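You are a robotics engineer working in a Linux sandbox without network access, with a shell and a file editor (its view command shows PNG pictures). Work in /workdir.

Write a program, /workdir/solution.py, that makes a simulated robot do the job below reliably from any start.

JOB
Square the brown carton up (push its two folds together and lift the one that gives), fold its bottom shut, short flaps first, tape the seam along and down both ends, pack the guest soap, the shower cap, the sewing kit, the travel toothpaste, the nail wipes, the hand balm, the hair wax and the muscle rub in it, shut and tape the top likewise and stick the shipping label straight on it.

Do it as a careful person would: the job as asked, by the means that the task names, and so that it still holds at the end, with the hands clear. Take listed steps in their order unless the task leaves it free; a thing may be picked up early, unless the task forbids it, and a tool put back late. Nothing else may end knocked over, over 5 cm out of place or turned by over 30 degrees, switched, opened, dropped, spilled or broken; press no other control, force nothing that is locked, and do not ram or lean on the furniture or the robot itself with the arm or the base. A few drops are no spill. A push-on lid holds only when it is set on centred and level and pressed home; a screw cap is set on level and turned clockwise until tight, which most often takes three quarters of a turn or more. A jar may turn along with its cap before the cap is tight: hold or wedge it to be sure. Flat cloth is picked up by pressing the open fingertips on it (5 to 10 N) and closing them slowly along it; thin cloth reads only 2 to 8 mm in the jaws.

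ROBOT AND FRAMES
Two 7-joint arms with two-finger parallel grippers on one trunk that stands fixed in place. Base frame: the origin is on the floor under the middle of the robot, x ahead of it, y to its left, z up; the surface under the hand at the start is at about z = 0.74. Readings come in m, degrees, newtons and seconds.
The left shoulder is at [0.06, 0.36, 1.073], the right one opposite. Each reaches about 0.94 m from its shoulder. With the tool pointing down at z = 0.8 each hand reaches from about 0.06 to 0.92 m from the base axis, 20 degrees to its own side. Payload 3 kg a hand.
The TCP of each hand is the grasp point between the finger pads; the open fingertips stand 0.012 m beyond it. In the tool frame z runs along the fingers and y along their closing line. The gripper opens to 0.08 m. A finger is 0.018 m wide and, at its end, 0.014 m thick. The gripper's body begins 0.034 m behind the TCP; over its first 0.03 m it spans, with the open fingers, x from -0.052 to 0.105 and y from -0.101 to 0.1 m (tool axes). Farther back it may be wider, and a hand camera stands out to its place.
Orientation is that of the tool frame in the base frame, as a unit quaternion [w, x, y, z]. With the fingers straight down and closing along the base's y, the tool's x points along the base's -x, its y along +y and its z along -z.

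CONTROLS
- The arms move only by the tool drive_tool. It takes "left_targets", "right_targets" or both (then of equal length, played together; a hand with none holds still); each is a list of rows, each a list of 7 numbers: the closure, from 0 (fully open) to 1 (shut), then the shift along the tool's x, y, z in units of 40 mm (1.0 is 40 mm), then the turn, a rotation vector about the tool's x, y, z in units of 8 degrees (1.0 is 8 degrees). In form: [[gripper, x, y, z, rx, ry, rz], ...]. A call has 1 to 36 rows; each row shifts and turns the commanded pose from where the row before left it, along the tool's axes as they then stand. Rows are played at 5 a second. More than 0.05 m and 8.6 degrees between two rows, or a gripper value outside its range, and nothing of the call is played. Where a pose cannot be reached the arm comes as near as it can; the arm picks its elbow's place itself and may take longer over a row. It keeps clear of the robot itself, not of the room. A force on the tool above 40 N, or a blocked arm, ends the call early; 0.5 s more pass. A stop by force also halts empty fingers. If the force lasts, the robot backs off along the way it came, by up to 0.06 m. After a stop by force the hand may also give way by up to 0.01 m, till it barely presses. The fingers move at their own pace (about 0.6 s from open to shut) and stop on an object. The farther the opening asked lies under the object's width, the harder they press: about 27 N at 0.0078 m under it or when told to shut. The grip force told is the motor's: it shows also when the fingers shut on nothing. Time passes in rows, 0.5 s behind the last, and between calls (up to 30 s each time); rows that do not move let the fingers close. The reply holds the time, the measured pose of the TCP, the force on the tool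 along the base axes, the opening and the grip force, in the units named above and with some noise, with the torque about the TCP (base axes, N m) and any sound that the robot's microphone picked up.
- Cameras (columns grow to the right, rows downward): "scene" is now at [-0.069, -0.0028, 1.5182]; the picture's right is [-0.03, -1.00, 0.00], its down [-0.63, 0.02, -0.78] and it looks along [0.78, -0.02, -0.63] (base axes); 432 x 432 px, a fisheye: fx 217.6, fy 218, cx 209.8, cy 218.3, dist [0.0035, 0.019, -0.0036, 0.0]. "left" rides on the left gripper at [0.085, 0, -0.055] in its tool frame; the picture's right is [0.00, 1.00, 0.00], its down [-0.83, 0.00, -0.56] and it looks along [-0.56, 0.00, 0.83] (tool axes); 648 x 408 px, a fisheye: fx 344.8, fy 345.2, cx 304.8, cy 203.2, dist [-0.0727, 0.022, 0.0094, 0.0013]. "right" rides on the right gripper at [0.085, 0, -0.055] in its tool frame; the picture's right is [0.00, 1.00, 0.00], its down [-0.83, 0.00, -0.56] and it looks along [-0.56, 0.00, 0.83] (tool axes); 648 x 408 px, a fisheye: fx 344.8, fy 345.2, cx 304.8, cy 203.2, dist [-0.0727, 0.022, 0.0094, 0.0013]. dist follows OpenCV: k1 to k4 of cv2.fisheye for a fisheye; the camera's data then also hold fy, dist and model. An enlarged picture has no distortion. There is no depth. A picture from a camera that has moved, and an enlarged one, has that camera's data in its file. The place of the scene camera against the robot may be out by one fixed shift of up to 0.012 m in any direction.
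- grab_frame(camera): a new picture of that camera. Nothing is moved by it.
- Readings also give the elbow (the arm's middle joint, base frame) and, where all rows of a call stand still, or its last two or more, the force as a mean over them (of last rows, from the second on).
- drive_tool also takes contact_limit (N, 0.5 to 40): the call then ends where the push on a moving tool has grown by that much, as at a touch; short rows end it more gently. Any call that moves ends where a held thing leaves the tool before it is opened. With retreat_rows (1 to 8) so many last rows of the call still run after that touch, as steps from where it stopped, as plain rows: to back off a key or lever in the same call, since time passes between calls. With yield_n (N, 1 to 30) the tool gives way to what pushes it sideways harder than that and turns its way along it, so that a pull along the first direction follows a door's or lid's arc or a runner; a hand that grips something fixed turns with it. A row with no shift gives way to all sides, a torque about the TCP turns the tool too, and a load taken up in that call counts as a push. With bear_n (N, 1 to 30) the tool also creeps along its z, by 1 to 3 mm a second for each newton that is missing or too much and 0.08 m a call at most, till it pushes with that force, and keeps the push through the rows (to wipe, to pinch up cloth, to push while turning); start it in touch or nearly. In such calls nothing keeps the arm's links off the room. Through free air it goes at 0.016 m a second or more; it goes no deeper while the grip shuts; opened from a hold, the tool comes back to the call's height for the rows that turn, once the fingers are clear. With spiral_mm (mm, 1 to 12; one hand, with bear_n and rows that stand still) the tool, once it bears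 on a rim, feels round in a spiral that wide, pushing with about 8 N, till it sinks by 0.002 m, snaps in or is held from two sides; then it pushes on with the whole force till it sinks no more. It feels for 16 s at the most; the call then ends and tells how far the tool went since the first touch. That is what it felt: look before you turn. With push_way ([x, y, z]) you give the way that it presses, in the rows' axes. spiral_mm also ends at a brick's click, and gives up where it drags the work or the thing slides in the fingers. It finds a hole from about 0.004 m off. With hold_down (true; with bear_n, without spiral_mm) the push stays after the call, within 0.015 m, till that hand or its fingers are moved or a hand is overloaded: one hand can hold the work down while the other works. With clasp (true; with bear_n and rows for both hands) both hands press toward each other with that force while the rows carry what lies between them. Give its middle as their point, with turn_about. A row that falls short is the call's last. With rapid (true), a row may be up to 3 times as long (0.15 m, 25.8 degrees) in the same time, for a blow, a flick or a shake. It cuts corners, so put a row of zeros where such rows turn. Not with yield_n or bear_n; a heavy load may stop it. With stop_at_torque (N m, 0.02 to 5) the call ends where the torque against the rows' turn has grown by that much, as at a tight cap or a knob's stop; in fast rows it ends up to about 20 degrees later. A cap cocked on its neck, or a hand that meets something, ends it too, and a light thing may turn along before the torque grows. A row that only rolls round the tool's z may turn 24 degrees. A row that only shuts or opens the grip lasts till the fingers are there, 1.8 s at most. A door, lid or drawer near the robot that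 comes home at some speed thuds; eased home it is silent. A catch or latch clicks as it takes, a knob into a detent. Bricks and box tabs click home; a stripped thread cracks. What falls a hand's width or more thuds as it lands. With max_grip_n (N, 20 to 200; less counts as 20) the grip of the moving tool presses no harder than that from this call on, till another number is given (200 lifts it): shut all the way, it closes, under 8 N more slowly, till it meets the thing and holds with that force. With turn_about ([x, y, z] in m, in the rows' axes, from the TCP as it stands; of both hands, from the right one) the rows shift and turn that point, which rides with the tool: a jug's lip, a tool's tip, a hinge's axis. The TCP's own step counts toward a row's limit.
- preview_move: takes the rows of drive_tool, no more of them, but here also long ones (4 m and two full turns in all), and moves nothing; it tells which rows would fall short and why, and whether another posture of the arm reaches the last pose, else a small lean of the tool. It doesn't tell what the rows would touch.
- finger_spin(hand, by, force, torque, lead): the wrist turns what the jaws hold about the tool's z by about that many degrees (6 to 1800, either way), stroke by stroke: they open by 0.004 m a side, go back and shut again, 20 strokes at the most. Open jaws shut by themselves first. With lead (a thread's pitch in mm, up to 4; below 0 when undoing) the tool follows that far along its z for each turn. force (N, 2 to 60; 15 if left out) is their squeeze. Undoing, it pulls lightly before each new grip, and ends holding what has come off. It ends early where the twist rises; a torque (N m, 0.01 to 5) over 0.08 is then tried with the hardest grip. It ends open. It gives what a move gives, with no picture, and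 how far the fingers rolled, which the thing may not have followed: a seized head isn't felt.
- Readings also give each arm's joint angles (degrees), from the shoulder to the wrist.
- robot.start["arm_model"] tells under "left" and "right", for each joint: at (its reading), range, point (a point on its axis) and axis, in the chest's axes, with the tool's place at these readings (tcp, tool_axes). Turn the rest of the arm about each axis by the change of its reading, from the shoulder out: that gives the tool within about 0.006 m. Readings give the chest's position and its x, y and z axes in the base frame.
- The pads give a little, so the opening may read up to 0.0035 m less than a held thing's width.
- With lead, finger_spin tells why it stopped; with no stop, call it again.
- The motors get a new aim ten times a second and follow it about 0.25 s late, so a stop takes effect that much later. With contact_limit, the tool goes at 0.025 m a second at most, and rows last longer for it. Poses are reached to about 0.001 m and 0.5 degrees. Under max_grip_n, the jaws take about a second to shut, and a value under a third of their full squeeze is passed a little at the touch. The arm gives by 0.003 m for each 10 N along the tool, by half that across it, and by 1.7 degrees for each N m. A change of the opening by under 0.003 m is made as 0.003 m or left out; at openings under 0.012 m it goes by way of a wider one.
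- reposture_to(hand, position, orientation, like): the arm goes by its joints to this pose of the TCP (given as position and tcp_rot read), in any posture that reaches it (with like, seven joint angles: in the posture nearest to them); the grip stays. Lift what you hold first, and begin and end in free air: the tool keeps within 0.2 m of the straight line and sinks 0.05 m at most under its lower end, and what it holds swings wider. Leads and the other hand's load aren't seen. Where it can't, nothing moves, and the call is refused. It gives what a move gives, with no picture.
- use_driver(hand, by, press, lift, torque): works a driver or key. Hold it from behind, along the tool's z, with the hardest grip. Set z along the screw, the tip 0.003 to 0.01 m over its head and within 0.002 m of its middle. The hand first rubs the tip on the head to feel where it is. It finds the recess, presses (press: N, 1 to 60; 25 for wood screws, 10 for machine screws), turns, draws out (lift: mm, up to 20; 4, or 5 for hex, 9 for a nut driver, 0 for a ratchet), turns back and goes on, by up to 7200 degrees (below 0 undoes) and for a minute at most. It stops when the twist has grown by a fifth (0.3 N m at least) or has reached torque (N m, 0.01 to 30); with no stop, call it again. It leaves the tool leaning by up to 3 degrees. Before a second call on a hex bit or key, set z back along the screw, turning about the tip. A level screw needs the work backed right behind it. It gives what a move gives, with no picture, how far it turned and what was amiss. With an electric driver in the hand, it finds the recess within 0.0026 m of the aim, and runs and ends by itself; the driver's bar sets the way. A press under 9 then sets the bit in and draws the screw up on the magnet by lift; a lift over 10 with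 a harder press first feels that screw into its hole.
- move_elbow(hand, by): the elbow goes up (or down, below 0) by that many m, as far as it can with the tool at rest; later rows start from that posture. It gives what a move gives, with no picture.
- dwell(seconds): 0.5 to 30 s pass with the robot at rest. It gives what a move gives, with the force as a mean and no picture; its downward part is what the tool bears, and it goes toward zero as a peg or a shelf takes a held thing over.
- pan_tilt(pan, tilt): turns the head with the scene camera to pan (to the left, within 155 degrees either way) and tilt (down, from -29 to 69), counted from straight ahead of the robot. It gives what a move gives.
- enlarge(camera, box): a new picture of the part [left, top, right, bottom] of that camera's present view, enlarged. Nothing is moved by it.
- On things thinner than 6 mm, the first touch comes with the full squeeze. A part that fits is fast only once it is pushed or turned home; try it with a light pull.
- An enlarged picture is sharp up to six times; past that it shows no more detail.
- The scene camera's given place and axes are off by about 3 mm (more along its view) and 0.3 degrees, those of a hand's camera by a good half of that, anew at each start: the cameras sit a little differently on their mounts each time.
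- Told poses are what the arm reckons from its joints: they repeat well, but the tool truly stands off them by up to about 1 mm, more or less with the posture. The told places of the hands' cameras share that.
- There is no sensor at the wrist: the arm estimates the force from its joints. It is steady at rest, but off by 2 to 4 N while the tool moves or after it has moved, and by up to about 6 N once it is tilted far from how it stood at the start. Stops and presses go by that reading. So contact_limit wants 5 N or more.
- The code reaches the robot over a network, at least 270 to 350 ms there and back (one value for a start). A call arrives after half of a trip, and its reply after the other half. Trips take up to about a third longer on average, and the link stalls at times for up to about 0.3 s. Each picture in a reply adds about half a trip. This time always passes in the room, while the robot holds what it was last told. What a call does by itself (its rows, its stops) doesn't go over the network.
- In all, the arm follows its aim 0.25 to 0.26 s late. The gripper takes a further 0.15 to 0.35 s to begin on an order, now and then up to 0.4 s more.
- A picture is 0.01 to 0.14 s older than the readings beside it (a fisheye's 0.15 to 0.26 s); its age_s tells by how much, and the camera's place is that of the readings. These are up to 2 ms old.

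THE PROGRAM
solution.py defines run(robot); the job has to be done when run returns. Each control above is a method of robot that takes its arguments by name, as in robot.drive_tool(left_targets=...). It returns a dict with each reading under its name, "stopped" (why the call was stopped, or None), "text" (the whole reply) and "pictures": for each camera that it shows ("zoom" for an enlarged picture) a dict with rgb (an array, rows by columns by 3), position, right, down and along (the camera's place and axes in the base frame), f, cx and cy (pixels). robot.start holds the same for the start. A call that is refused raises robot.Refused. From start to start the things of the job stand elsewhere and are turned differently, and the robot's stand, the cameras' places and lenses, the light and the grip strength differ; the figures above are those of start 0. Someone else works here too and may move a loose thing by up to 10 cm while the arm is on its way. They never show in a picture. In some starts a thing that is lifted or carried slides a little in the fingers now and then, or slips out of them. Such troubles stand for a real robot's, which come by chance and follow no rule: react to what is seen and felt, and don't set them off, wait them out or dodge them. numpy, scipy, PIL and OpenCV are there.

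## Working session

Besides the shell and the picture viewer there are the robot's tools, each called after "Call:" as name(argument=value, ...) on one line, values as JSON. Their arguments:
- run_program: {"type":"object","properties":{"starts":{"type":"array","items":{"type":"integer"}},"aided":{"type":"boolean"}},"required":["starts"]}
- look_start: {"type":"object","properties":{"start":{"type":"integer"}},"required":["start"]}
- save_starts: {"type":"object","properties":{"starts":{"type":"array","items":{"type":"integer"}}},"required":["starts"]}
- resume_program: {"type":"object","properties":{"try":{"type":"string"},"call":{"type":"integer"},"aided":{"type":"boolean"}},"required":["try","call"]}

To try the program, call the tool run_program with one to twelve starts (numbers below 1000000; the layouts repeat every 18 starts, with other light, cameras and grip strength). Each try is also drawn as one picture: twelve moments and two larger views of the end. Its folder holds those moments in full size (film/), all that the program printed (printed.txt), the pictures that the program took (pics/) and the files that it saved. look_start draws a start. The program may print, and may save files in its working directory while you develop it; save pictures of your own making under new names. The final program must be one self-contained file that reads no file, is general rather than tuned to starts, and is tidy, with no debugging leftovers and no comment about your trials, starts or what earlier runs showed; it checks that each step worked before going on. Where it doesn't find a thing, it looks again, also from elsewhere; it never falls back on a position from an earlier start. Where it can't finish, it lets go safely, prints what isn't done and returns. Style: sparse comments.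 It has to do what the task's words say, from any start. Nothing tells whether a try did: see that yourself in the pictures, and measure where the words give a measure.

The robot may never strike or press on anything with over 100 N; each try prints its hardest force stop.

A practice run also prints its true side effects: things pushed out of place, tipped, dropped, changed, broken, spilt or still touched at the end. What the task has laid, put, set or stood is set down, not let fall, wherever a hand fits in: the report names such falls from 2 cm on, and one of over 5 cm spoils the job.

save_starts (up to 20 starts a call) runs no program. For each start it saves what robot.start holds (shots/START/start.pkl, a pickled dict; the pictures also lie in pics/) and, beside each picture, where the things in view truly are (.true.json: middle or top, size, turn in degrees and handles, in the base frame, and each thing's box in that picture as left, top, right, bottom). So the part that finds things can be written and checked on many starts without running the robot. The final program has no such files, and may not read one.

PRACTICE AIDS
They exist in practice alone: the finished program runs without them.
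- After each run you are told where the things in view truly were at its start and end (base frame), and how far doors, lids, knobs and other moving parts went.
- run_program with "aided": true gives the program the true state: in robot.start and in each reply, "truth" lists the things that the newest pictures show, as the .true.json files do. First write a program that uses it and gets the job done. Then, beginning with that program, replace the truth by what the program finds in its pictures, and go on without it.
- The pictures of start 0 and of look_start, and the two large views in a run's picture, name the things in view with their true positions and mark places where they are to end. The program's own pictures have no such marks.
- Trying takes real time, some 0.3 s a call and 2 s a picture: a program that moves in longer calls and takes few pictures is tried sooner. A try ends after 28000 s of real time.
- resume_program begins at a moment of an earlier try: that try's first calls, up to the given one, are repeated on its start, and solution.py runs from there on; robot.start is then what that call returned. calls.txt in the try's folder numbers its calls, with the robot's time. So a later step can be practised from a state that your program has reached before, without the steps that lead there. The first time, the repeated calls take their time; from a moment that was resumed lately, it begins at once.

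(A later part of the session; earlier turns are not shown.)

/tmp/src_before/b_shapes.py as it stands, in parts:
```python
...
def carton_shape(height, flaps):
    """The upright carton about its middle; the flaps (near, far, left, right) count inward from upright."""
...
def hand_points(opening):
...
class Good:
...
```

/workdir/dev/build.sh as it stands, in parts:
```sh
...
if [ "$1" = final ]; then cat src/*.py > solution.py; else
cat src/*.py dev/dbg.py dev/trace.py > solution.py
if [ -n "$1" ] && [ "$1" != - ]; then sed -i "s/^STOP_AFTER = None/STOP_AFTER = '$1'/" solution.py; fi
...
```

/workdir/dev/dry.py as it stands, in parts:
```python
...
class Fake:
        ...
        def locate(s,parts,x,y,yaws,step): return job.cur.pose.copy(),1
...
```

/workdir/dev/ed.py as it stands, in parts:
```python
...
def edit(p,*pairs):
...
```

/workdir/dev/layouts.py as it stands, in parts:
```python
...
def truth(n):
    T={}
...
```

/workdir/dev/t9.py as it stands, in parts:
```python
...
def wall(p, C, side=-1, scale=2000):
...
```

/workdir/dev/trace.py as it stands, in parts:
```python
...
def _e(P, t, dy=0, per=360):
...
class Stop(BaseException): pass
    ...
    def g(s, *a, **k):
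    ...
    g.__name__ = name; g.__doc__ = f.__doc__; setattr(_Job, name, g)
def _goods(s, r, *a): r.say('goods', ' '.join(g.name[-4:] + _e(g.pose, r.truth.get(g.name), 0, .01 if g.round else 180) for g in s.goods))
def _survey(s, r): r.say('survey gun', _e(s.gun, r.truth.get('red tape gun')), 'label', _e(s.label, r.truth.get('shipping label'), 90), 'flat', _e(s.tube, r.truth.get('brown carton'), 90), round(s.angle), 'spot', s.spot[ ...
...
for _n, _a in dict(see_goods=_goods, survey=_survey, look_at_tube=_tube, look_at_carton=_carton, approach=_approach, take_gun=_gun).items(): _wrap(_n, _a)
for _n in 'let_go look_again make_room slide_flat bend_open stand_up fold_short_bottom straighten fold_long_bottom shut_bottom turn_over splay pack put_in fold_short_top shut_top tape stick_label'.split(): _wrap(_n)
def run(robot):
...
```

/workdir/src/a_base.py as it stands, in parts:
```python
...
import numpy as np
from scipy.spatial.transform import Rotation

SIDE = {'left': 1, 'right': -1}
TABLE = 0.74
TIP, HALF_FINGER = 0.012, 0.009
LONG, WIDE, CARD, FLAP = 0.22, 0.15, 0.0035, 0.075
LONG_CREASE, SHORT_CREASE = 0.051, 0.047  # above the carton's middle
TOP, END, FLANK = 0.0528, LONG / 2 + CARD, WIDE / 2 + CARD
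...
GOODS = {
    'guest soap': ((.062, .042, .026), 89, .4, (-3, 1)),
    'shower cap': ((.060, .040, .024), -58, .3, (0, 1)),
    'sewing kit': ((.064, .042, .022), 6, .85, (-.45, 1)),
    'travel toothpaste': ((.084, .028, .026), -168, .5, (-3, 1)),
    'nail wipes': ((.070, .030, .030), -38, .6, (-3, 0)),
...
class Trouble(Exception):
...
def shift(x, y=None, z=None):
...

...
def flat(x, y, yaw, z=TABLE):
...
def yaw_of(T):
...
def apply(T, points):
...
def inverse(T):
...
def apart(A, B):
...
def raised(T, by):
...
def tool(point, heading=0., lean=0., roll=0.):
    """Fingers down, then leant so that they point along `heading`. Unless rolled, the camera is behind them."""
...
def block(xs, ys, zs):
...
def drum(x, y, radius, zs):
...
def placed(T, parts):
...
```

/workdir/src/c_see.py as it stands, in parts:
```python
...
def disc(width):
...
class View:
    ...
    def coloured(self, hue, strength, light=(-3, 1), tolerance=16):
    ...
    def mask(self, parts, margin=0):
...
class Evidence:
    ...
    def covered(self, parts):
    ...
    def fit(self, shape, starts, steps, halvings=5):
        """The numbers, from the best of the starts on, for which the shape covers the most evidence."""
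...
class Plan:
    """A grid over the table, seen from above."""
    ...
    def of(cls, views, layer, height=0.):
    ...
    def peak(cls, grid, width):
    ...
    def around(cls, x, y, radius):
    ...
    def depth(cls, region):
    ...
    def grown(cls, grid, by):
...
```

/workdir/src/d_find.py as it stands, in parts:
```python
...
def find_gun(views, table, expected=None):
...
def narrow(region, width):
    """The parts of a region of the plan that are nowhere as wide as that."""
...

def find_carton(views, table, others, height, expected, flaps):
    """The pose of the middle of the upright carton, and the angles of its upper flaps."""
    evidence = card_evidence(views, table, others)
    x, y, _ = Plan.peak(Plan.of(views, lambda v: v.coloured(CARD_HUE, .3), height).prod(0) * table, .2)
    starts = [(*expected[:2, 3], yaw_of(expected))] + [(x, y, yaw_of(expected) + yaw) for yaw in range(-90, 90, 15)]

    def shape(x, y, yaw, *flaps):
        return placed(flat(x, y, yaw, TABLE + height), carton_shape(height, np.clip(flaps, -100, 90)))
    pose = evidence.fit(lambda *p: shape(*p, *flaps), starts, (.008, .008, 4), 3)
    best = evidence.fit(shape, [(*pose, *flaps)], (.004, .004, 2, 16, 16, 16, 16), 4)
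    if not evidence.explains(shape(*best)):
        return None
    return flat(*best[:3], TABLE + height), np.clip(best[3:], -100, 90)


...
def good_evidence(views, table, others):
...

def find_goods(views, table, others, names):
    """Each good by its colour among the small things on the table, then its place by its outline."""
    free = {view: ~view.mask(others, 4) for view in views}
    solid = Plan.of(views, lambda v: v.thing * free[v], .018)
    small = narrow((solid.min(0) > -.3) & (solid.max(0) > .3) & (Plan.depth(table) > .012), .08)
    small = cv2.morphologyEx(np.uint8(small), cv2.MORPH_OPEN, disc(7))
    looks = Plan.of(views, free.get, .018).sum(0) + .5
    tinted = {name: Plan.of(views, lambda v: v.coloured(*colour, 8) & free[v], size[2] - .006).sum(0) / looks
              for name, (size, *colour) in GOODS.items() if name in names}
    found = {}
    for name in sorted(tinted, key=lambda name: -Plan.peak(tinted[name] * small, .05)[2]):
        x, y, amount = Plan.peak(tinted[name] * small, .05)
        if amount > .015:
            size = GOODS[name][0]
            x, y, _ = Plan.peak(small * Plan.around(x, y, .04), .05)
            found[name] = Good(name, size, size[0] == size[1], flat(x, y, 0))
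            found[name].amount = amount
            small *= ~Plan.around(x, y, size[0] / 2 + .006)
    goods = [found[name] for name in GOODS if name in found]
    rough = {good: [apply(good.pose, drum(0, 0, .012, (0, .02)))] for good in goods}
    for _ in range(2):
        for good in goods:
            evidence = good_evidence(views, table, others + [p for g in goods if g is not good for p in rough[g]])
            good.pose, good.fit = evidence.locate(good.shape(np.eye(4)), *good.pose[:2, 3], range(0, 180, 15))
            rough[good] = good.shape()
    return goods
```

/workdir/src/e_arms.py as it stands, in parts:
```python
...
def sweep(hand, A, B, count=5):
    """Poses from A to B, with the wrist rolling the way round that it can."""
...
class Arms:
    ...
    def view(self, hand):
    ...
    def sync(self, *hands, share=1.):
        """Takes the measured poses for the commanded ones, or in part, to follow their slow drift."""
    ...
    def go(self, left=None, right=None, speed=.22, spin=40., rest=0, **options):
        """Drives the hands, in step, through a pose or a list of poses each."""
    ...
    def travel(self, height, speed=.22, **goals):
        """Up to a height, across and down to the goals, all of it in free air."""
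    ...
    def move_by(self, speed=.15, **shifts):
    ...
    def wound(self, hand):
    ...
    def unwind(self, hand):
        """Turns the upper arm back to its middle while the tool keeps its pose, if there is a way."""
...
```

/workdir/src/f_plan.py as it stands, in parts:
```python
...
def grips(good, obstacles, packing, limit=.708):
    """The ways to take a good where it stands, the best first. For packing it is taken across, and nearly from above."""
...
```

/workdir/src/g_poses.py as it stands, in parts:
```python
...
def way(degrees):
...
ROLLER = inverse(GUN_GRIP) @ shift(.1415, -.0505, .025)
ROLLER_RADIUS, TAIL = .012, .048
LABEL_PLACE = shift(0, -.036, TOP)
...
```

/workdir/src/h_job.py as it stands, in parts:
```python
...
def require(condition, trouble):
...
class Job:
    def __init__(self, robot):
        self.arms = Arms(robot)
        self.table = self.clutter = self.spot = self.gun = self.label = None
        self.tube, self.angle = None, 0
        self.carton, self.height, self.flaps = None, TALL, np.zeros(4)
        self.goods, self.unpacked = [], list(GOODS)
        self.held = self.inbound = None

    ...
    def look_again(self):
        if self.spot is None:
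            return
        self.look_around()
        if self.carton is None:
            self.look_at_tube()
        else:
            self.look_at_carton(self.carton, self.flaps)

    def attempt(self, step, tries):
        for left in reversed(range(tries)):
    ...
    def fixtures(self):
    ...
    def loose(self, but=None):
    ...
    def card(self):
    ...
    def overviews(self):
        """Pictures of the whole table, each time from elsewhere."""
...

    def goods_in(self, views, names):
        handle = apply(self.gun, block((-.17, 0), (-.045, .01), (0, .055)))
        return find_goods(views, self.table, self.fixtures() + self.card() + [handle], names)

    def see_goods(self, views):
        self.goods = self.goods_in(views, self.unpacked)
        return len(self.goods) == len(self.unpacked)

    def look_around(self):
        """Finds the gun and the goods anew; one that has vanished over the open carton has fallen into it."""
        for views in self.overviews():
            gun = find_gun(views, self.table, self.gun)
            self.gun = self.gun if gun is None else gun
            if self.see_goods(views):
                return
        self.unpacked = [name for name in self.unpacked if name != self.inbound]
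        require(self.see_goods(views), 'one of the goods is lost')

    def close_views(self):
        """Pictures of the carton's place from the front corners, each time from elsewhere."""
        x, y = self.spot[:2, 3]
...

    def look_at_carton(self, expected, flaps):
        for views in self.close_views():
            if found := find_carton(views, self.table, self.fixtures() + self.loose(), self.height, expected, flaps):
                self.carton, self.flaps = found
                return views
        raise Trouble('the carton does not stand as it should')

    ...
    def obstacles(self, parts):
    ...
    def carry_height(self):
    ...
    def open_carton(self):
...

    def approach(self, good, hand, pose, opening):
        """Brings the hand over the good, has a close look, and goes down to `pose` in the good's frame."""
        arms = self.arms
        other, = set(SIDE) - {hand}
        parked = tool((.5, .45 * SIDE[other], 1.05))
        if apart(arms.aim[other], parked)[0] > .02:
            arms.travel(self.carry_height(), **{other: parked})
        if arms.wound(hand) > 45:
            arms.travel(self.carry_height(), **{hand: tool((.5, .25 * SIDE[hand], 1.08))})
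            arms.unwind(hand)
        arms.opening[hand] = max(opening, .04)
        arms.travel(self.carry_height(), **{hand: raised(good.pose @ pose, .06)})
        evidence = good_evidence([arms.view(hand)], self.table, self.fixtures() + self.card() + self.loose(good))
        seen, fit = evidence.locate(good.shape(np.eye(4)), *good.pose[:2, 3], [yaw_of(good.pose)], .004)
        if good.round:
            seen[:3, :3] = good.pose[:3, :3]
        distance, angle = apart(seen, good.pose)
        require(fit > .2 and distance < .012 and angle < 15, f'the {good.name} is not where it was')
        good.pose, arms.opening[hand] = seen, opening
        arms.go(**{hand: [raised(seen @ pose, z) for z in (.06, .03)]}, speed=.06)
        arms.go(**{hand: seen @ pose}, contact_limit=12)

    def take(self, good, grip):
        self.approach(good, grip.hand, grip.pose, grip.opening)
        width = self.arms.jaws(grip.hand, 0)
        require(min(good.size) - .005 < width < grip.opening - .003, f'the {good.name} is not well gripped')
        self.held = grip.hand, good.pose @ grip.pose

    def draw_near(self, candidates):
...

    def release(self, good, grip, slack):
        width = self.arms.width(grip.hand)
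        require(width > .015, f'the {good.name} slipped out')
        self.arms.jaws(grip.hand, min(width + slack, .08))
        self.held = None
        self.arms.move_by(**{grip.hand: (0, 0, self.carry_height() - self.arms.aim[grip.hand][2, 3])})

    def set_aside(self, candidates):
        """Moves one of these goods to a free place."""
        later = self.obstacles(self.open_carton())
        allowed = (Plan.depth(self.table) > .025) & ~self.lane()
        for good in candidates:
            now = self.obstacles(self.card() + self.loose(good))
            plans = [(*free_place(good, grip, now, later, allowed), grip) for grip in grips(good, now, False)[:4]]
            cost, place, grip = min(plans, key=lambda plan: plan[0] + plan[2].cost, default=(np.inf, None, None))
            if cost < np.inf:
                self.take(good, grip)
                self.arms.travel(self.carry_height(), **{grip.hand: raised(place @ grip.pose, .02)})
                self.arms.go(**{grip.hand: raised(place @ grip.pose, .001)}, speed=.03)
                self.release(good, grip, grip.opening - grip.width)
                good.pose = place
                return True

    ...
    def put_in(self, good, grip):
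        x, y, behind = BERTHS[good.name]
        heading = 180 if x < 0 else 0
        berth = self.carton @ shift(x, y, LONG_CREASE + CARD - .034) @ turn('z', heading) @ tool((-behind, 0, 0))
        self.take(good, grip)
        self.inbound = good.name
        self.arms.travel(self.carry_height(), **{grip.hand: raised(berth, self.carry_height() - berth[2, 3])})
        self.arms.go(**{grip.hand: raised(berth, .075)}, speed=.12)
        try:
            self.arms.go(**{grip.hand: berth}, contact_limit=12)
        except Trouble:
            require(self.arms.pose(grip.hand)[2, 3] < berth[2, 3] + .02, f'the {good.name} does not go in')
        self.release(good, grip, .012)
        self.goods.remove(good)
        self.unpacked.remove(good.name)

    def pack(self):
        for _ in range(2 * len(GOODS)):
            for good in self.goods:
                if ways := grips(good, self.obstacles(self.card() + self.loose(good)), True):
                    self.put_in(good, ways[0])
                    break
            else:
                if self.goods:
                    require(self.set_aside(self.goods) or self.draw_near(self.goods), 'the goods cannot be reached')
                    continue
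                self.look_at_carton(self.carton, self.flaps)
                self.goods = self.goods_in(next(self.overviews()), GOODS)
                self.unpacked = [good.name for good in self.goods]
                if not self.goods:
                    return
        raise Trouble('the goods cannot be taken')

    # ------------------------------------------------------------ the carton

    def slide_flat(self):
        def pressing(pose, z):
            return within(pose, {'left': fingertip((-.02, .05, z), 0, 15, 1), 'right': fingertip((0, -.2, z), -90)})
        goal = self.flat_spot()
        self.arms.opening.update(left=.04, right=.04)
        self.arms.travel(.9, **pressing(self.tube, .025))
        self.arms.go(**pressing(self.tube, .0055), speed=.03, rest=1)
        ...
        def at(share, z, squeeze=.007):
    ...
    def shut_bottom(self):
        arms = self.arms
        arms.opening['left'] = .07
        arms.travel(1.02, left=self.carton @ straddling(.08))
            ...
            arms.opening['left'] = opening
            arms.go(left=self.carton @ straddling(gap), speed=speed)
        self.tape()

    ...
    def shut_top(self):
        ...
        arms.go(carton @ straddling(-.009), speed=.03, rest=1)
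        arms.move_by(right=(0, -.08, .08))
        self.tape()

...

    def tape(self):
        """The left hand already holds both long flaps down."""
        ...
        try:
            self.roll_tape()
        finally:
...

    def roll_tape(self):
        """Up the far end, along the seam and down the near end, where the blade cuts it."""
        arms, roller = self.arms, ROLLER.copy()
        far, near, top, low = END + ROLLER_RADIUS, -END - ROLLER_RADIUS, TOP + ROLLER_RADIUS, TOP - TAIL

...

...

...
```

View /tmp/a.png

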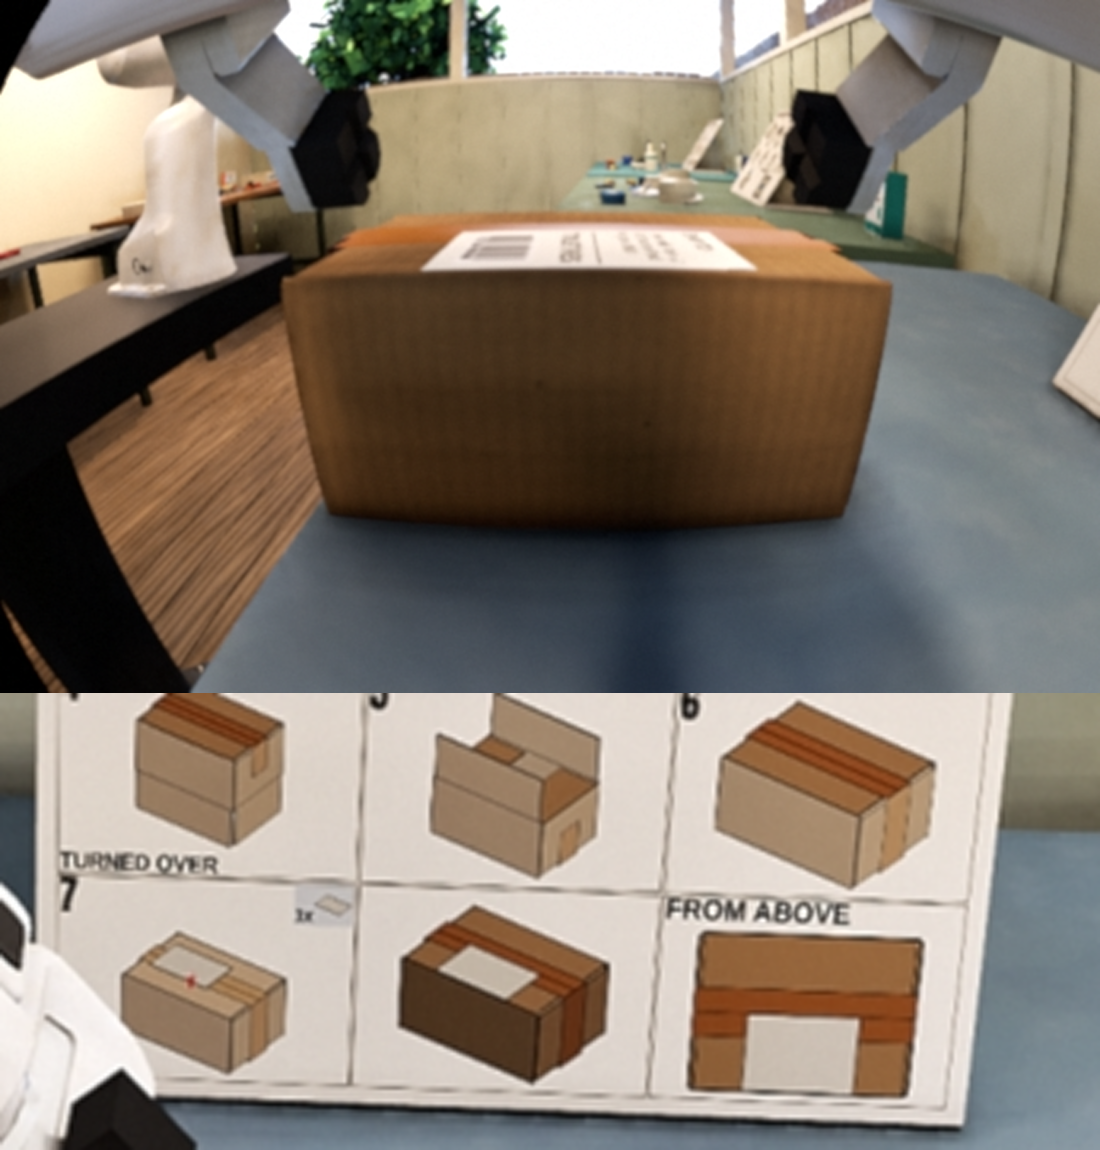

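```bash
cd /workdir
python3 - <<'P'
import sys; sys.path.insert(0,'dev')
from ed import edit
s=open('src/d_find.py').read()
a=s.index("def find_goods(")
s=s[:a]+'''def find_goods(views, table, others, names, unmarked=None):
    """Each good by its colour among the small things on the table, then its place by its outline.

    `unmarked` gives, for a good that may have toppled, the region where any small thing left over counts as that good."""
    free = {view: ~view.mask(others, 4) for view in views}
    solid = Plan.of(views, lambda v: v.thing * free[v], .018)
    small = narrow((solid.min(0) > -.3) & (solid.max(0) > .3) & (Plan.depth(table) > .012), .08)
    small = cv2.morphologyEx(np.uint8(small), cv2.MORPH_OPEN, disc(7))
    looks = Plan.of(views, free.get, .018).sum(0) + .5
    tinted = {name: Plan.of(views, lambda v: v.coloured(*colour, 8) & free[v], size[2] - .006).sum(0) / looks
              for name, (size, *colour) in GOODS.items() if name in names}
    order = sorted(tinted, key=lambda name: -Plan.peak(tinted[name] * small, .05)[2])
    evidence, goods = good_evidence(views, table, others), {}
    for name, signs in [(name, tinted[name]) for name in order] + list((unmarked or {}).items()):
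        size = GOODS[name][0]
        good = Good(name, size, size[0] == size[1], np.eye(4))
        for _ in range(3):
            x, y, amount = Plan.peak(signs * small, .05)
            if name in goods or amount < .015:
                break
            x, y, _ = Plan.peak(small * Plan.around(x, y, .04), .05)
            small *= ~Plan.around(x, y, size[0] / 2 + .006)
            _, good.fit = evidence.locate(good.shape(), x, y, range(0, 180, 15), .004)
            if good.fit > .45:
                goods[name], good.pose = good, flat(x, y, 0)
    goods = [goods[name] for name in GOODS if name in goods]
    rough = {good: [apply(good.pose, drum(0, 0, .012, (0, .02)))] for good in goods}
    for _ in range(2):
        for good in goods:
            evidence = good_evidence(views, table, others + [p for g in goods if g is not good for p in rough[g]])
            good.pose, _ = evidence.locate(good.shape(np.eye(4)), *good.pose[:2, 3], range(0, 180, 15))
            rough[good] = good.shape()
    return goods
'''
open('src/d_find.py','w').write(s)
edit('src/d_find.py',
("""    starts = [(*expected[:2, 3], yaw_of(expected))] + [(x, y, yaw_of(expected) + yaw) for yaw in range(-90, 90, 15)]

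    def shape(x, y, yaw, *flaps):
        return placed(flat(x, y, yaw, TABLE + height), carton_shape(height, np.clip(flaps, -100, 90)))
    pose = evidence.fit(lambda *p: shape(*p, *flaps), starts, (.008, .008, 4), 3)
    best = evidence.fit(shape, [(*pose, *flaps)], (.004, .004, 2, 16, 16, 16, 16), 4)
""","""    starts = [(*expected[:2, 3], yaw_of(expected))] + [(x, y, yaw_of(expected) + yaw) for yaw in range(-90, 90, 15)]

    def shape(x, y, yaw, *flaps):
        return placed(flat(x, y, yaw, TABLE + height), carton_shape(height, np.clip(flaps, -100, 90)))

    def refined(flaps):
        pose = evidence.fit(lambda *p: shape(*p, *flaps), starts, (.008, .008, 4), 3)
        return evidence.fit(shape, [(*pose, *flaps)], (.004, .004, 2, 16, 16, 16, 16), 4)
    best = max(map(refined, guesses), key=lambda p: evidence.covered(shape(*p)))
"""),
("def find_carton(views, table, others, height, expected, flaps):","def find_carton(views, table, others, height, expected, guesses):"),
('"""The pose of the middle of the upright carton, and the angles of its upper flaps."""','"""The pose of the middle of the upright carton, and the angles of its upper flaps, from some guesses at these."""'))
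edit('src/h_job.py',
("self.held = self.inbound = None","self.held = self.last = None"),
("            self.look_at_carton(self.carton, self.flaps)\n\n    def attempt","            self.look_at_carton(self.carton, self.flaps, (0, 0, 0, 0), (60, 60, -75, -75), (88, 88, 40, 40))\n\n    def attempt"),
("def look_at_carton(self, expected, flaps):","def look_at_carton(self, expected, *flaps):"),
("""    def goods_in(self, views, names):
        handle = apply(self.gun, block((-.17, 0), (-.045, .01), (0, .055)))
        return find_goods(views, self.table, self.fixtures() + self.card() + [handle], names)

    def see_goods(self, views):
        self.goods = self.goods_in(views, self.unpacked)
        return len(self.goods) == len(self.unpacked)

    def look_around(self):
        \"\"\"Finds the gun and the goods anew; one that has vanished over the open carton has fallen into it.\"\"\"
        for views in self.overviews():
            gun = find_gun(views, self.table, self.gun)
            self.gun = self.gun if gun is None else gun
            if self.see_goods(views):
                return
        self.unpacked = [name for name in self.unpacked if name != self.inbound]
        require(self.see_goods(views), 'one of the goods is lost')
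""","""    def see_goods(self, views):
        handle = apply(self.gun, block((-.17, 0), (-.045, .01), (0, .055)))
        unmarked = {self.last.name: Plan.grown(self.clutter, .015) == 0} if self.last else None
        self.goods = find_goods(views, self.table, self.fixtures() + self.card() + [handle], self.unpacked, unmarked)
        return len(self.goods) == len(self.unpacked)

    def look_around(self):
        \"\"\"Finds the gun and the goods anew. The good last handled may be hidden by the open carton.\"\"\"
        for views in self.overviews():
            gun = find_gun(views, self.table, self.gun)
            self.gun = self.gun if gun is None else gun
            if self.see_goods(views):
                return
        missing = set(self.unpacked) - {good.name for good in self.goods}
        require(self.height == TOP and self.last and missing == {self.last.name}, 'one of the goods is lost')
"""),
("        self.approach(good, grip.hand, grip.pose, grip.opening)\n","        self.last = good\n        self.approach(good, grip.hand, grip.pose, grip.opening)\n"),
("""    def release(self, good, grip, slack):""","""    def carry(self, good, grip, goal):
        \"\"\"Brings the held good over the goal, no higher than it takes to clear what stands on the way.\"\"\"
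        arms, hand = self.arms, grip.hand
        ground = TABLE + np.maximum(Plan.grown(self.obstacles(self.card() + self.loose(good)).heights, .03), .03)
        body = np.vstack([hand_points(grip.width), *good.shape(inverse(grip.pose))])
        path = np.array(sweep(hand, arms.aim[hand], goal, 17))
        levels = [T[2, 3] + (Plan.at(ground, apply(T, body)) - apply(T, body)[:, 2]).max() + .02 for T in path]
        path[:, 2, 3] = np.minimum(maximum_filter1d(levels, 3), self.carry_height())
        arms.go(**{hand: path[0]})
        arms.go(**{hand: path[1:]}, rest=1)
        arms.sync(hand, share=.3)

    def release(self, good, grip, slack):"""),
("        self.held = None\n        self.arms.move_by(","        self.held = self.last = None\n        self.arms.move_by("),
("                self.arms.travel(self.carry_height(), **{grip.hand: raised(place @ grip.pose, .02)})\n","                self.carry(good, grip, place @ grip.pose)\n                self.arms.go(**{grip.hand: raised(place @ grip.pose, .02)}, speed=.12)\n"),
("""        self.inbound = good.name
        self.arms.travel(self.carry_height(), **{grip.hand: raised(berth, self.carry_height() - berth[2, 3])})
""","""        self.carry(good, grip, berth)
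"""),
("berth[2, 3] + .02, f'the","berth[2, 3] + .024, f'the"),
("self.carton @ shift(x, y, LONG_CREASE + CARD - .034)","self.carton @ shift(x, y, LONG_CREASE + CARD - .034)"),
("        arms, roller = self.arms, ROLLER.copy()\n        far, near, top, low = END + ROLLER_RADIUS, -END - ROLLER_RADIUS, TOP + ROLLER_RADIUS, TOP - TAIL",
 "        arms, roller = self.arms, ROLLER.copy()\n        far, near, top, low = END + ROLLER_RADIUS, -END - ROLLER_RADIUS, TOP + ROLLER_RADIUS, TOP - tail"),
("def roll_tape(self):","def roll_tape(self, tail):"),("self.roll_tape()","self.roll_tape(tail)"),("def tape(self):","def tape(self, tail):"),
("speed=speed)\n        self.tape()","speed=speed)\n        self.tape(BOTTOM_TAIL)"),
("(0, -.08, .08))\n        self.tape()","(0, -.08, .08))\n        self.tape(TOP_TAIL)"))
s=open('src/h_job.py').read()
a=s.index("    def pack(self):"); b=s.index("    # ------------------------------------------------------------ the carton")
s=s[:a]+'''    def put_next_in(self):
        for good in self.goods:
            if ways := grips(good, self.obstacles(self.card() + self.loose(good)), True):
                self.put_in(good, ways[0])
                return True

    def push_carton(self, y):
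        """Pushes the open carton sideways, with two fingers against the inside of a long wall."""
        hand = 'left' if y > self.carton[1, 3] else 'right'
        side, goal = SIDE[hand], flat(self.spot[0, 3], y, yaw_of(self.spot), self.carton[2, 3])
        inside, against = (tool((0, side * (WIDE / 2 - HALF_FINGER - gap), LONG_CREASE - .008), -90 * side) for gap in (.015, 0))
        self.park(hand)
        self.arms.opening[hand] = .08
        self.arms.travel(self.carry_height(), **{hand: raised(self.carton @ inside, .055)})
        self.arms.go(**{hand: self.carton @ inside}, contact_limit=10)
        self.arms.go(**{hand: [self.carton @ against, goal @ against, goal @ inside]}, speed=.06)
        self.arms.move_by(**{hand: (0, 0, .12)})
        self.look_at_carton(goal, self.flaps)
        self.look_around()

    def pack(self):
        """A good that the carton hides or hems in is fetched while the carton is pushed out of the way."""
        later, middle = self.obstacles(self.open_carton()), self.spot[1, 3]
        for _ in range(len(GOODS) + 6):
            lost = len(self.goods) < len(self.unpacked)
            if abs(self.carton[1, 3] - middle) > .05:
                if lost:
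                    print(f'The {self.last.name} is not on the table; it may have fallen into the carton.')
                    self.unpacked, self.last = [good.name for good in self.goods], None
                hemmed = [good for good in self.goods if not grips(good, later, True)]
                if not (self.set_aside(hemmed) or self.draw_near(hemmed)):
                    self.push_carton(middle)
            elif not self.unpacked:
                return self.look_at_carton(self.carton, self.flaps)
            elif lost or not (self.put_next_in() or self.set_aside(self.goods) or self.draw_near(self.goods)):
                stray = self.last if lost else self.goods[0]
                self.push_carton(middle + (.14 if stray.pose[1, 3] < middle else -.14))
        raise Trouble('the goods cannot be taken')

'''+s[b:]
open('src/h_job.py','w').write(s)
edit('src/h_job.py',
("""    def approach(self, good, hand, pose, opening):
        \"\"\"Brings the hand over the good, has a close look, and goes down to `pose` in the good's frame.\"\"\"
        arms = self.arms
        other, = set(SIDE) - {hand}
        parked = tool((.5, .45 * SIDE[other], 1.05))
        if apart(arms.aim[other], parked)[0] > .02:
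            arms.travel(self.carry_height(), **{other: parked})
        if arms.wound(hand) > 45:
            arms.travel(self.carry_height(), **{hand: tool((.5, .25 * SIDE[hand], 1.08))})
            arms.unwind(hand)
""","""    def get_ready(self, hand):
        \"\"\"Parks the other hand, and unwinds this one's arm if need be.\"\"\"
        arms = self.arms
        other, = set(SIDE) - {hand}
        parked = tool((.5, .45 * SIDE[other], 1.05))
        if apart(arms.aim[other], parked)[0] > .02:
            arms.travel(self.carry_height(), **{other: parked})
        if arms.wound(hand) > 45:
            arms.travel(self.carry_height(), **{hand: tool((.5, .25 * SIDE[hand], 1.08))})
            arms.unwind(hand)

    def approach(self, good, hand, pose, opening):
        \"\"\"Brings the hand over the good, has a close look, and goes down to `pose` in the good's frame.\"\"\"
        arms = self.arms
        self.get_ready(hand)
"""),("self.park(hand)","self.get_ready(hand)"))
edit('src/g_poses.py',("ROLLER_RADIUS, TAIL = .012, .048","ROLLER_RADIUS = .012\nBOTTOM_TAIL, TOP_TAIL = .056, .048"))
edit('src/a_base.py',("from scipy.spatial","from scipy.ndimage import maximum_filter1d\nfrom scipy.spatial"))
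edit('dev/trace.py',("pack put_in fold_short_top","pack put_in push_carton fold_short_top"),("g.name[-4:] + _e(g.pose, r.truth.get(g.name), 0, .01 if g.round else 180) for","g.name[-4:] + _e(g.pose, r.truth.get(g.name), 0, .01 if g.round else 180) + f'{g.fit:.1f}' for"))
P
cat dev/t8.py; cat dev/dry.py | head -70
```

```text
# regression of the finders on the recorded pictures of some runs; prints only the worst
from t2 import *
def sets(C):
    ns=[n for n,(k,kw,o) in enumerate(C) if k=='grab_frame']
    return [n for n in ns if n+1 in ns and n+3 in ns and n+4 in ns and n+2 not in ns and (n==2 or abs(C[n-1][2].get('left_position',[0,0,0])[2]-1.11)<.004 and C[n-1][2]['left_position'][1]>.2)], [n for n in ns if n-1 not in ns and n+1 not in ns]
R={}
def note(kind,run,n,P,t,dy=0,per=360,fit=1):
    R.setdefault(kind,[]).append((round(float(np.linalg.norm(P[:2,3]-t['centre'][:2]))*1e3,1) if P is not None else 999,round(abs(float(wrap(yaw_of(P)-t['yaw']-dy,per))),1) if P is not None else 999,round(float(fit),2),run,n,t['name']))
for run in sys.argv[1:]:
    over_,single=sets(calls(run)); A=alltruth(run); table=None
    for n in over_:
        V=views(run,(n,n+1,n+3,n+4)); T={}; [T.update(v.truth) for v in V]
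        if table is None:
            table=find_table(V); gun,lab=find_gun(V,table),find_label(V,table)
            if 'red tape gun' in T: note('gun',run,n,gun,T['red tape gun'])
            note('label',run,n,lab,T['shipping label'],90)
        others=placed(gun,GUN)+placed(lab,FEEDER); t=find_tube(V,table,others) if T.get('brown carton',{'centre':[0,0,0]})['centre'][2]<.76 else None
        if t: others+=placed(t[0],tube_shape(t[1] if t[1]>6 else 0))
        else: others+=placed(flat(.645,0,0,TABLE+TOP),carton_shape(TOP,(0,0,-75,-75)))
        names=[k for k in GOODS if k in T and not(abs(T[k]['centre'][0]-.645)<.11 and abs(T[k]['centre'][1])<.075 and not t)]
        G={g.name:g for g in find_goods(V,table,others,names)}
        for k in names: note('goods',run,n,G[k].pose if k in G else None,T[k],0,.01 if GOODS[k][0][0]==.04 else 180,G[k].fit if k in G else 0)
    for n in single:
        V=views(run,[n])
        if not V: continue
        v=V[0]; near=lambda k,d: k in v.truth and np.linalg.norm(v.T[:2,3]-v.truth[k]['centre'][:2])<d
        if near('shipping label',.1) and v.truth['shipping label']['centre'][2]<.817: note('label near',run,n,find_label(V,table,lab),v.truth['shipping label'],90)
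        elif near('red tape gun',.13) and v.truth['red tape gun']['centre'][2]<.78: note('gun near',run,n,find_gun(V,table,gun),v.truth['red tape gun'])
        else:
            G=[Good(k,s[0],s[0][0]==s[0][1],flat(*v.truth[k]['centre'][:2],v.truth[k]['yaw'])) for k,s in GOODS.items() if k in v.truth]
            for g in G:
                if near(g.name,.03):
                    ev=good_evidence(V,table,placed(gun,GUN)+[p for h in G if h is not g for p in h.shape()])
                    P,fit=ev.locate(g.shape(np.eye(4)),*(g.pose[:2,3]+.002),[yaw_of(g.pose)+2],.004); note('good near',run,n,P,v.truth[g.name],0,.01 if g.round else 180,fit)
for k,v in R.items():
    print(k,len(v),'mean',np.round(np.mean([x[:3] for x in v],0),2))
    for i,s in ((0,-1),(1,-1),(2,1)):
        if i<2 or 'good' in k: print('    ',sorted(v,key=lambda x:s*x[i])[:3])
# dry run without pictures: exact arms, truth for vision; reports reach, clearances and the swept map
import sys; sys.path.insert(0,'/workdir/dev')
from t2 import *
import layouts, copy, json
def world(n):
    run=[r for r in RUNS if int(r.split(':')[1])%18==n]
    T=layouts.truth(n)
    if run: T={**alltruth(run[0]),**T}
    if 'brown carton' not in T: T['brown carton']={'centre':[.70,-.11,.742],'yaw':-90}
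    if 'red tape gun' not in T: T['red tape gun']={'centre':[.72,-.339,.76],'yaw':3}
    return T
class Fake:
    class Refused(Exception): pass
    def __init__(s):
        s.T={'left':tool((.53,.2,1.07)),'right':tool((.55,-.2,1.07))}; s.w={'left':.08,'right':.08}; s.t=0; s.job=None; s.stage=''; s.n=0
        s.start=s.reply(); s.issues={}; s.swept=np.full(Plan.SIZE,9.,np.float32); s.hold={}
    def reply(s):
        o={'stopped':None,'text':'heard: rip snap'}
        for h in SIDE:
            o[h+'_position']=s.T[h][:3,3].copy(); o[h+'_tcp_rot']=np.roll(Rotation.from_matrix(s.T[h][:3,:3]).as_quat(),1); o[h+'_width']=s.w[h]; o[h+'_joint angles']=[0]*7; o[h+'_force']=[0,8*SIDE[h],0]
        return o
    def flag(s,what,val,worse=min):
        k=(s.stage,what); s.issues[k]=worse(s.issues.get(k,val),val)
    def check(s,h):
        T=s.T[h]; wrist=from_shoulder(h,T[:3,3]-.2104*T[:3,2]); al=wrist@T[:3,2]; r=np.hypot(al,np.sqrt(wrist@wrist-al**2)-.088)
        if r>.7125: s.flag(h+' reach',round(r,3),max)
        if T[2,2]<-.6 and abs(twist(h,T))>165 and s.stage in('make_room','pack'): s.flag(h+' twist',round(abs(twist(h,T))),max)
        P=apply(T,hand_points(s.w[h])); j=s.job
        if s.hold.get(h)=='gun': P=np.vstack([P]+placed(T@inverse(GUN_GRIP),[GUN[0],GUN[2],block((.12,.154),(-.063,-.02),(0,.055))]))
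        if s.stage not in('make_room','pack','survey','stick_label'):
            idx=np.clip(np.rint((P[:,:2]-Plan.CORNER)/Plan.CELL),0,np.array(Plan.SIZE)-1).astype(int); np.minimum.at(s.swept,(idx[:,0],idx[:,1]),P[:,2]-TABLE)
        if j.table is None: return
        things={'goods':j.loose(getattr(j,'taking',None)),'table':[]}
        if s.stage!='stick_label' or h=='left': things['feeder']=placed(j.label,FEEDER)
        if not getattr(j,'gunning',False) or h=='left': things['gun']=placed(j.gun,[GUN[0],GUN[2],GUN[3]])
        if s.stage in('make_room','pack') and not getattr(j,'inside',False): things['card']=j.card()
        for k,parts in things.items():
            key=(k,np.vstack(parts).round(4).tobytes() if parts else 0)
            if key not in s.cache: s.cache[key]=Plan.heights(parts)
            H=Plan.at(s.cache[key],P); m=(H>0)|(k=='table')
            if m.any():
                c=(P[:,2]-TABLE-H)[m].min()
                if c<(.003 if k!='table' else 0) and not getattr(j,'sliding',0): s.flag(h+' '+k,(round(c*1e3),*P[m][(P[:,2]-H)[m].argmin()].round(3).tolist()))
    cache={}
    def drive_tool(s,**k):
        s.n+=1; n=max(len(k.get(h+'_targets',[])) for h in SIDE); s.t+=n/5+.85; assert n<=36
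        for i in range(n):
            for h in SIDE:
                if h+'_targets' in k:
                    r=k[h+'_targets'][i]; D=shift(np.array(r[1:4])*.04); D[:3,:3]=Rotation.from_rotvec(np.radians(np.array(r[4:])*8)).as_matrix()
                    d,a=apart(np.eye(4),D)
                    if d>.05 or a>8.6: s.flag('ROW',(round(d,3),round(a,1)),max)
                    s.T[h]=s.T[h]@D; s.w[h]=max(.08*(1-r[0]),s.grip if r[0]==1 else 0); s.check(h)
        return s.reply()
    grip=0
    def reposture_to(s,hand,position,orientation,like):
        s.T[hand]=shift(position); s.T[hand][:3,:3]=Rotation.from_quat(np.roll(orientation,-1)).as_matrix(); s.check(hand); s.t+=6; return s.reply()
def dry(n,jitter=0,verbose=False):
    W=world(n); rb=Fake(); rng=np.random.default_rng(jitter); moves=[]
    P=lambda t,dy=0: flat(*t['centre'][:2],t['yaw']+dy)
    class J(Job):
        def survey(s):
            next(s.overviews()); front=.568 if n in(9,11) else .52
            X,Y=Plan.POINTS[...,0],Plan.POINTS[...,1]; left,right=json.load(open('/workdir/dev/tables.json')).get(str(n),[0,0,.55,-.75])[2:]
            s.table=(X>front)&(X<1.12)&(Y<left)&(Y>right); s.gun=P(W['red tape gun']); s.label=P(W['shipping label'],90); s.tube=P(W['brown carton'],90)
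            s.goods=[Good(k,v[0],v[0][0]==v[0][1],P(W[k])) for k,v in GOODS.items()]
            if jitter:
                for g,p in zip(s.goods,rng.permutation([g.pose for g in s.goods])): g.pose=p@turn('z',rng.uniform(0,360))
            s.clutter=np.float32(3*np.maximum(X-.95,0)*(Y<.08)*(Y>-.2))
            s.choose_spot() if hasattr(s,'choose_spot') else None
```

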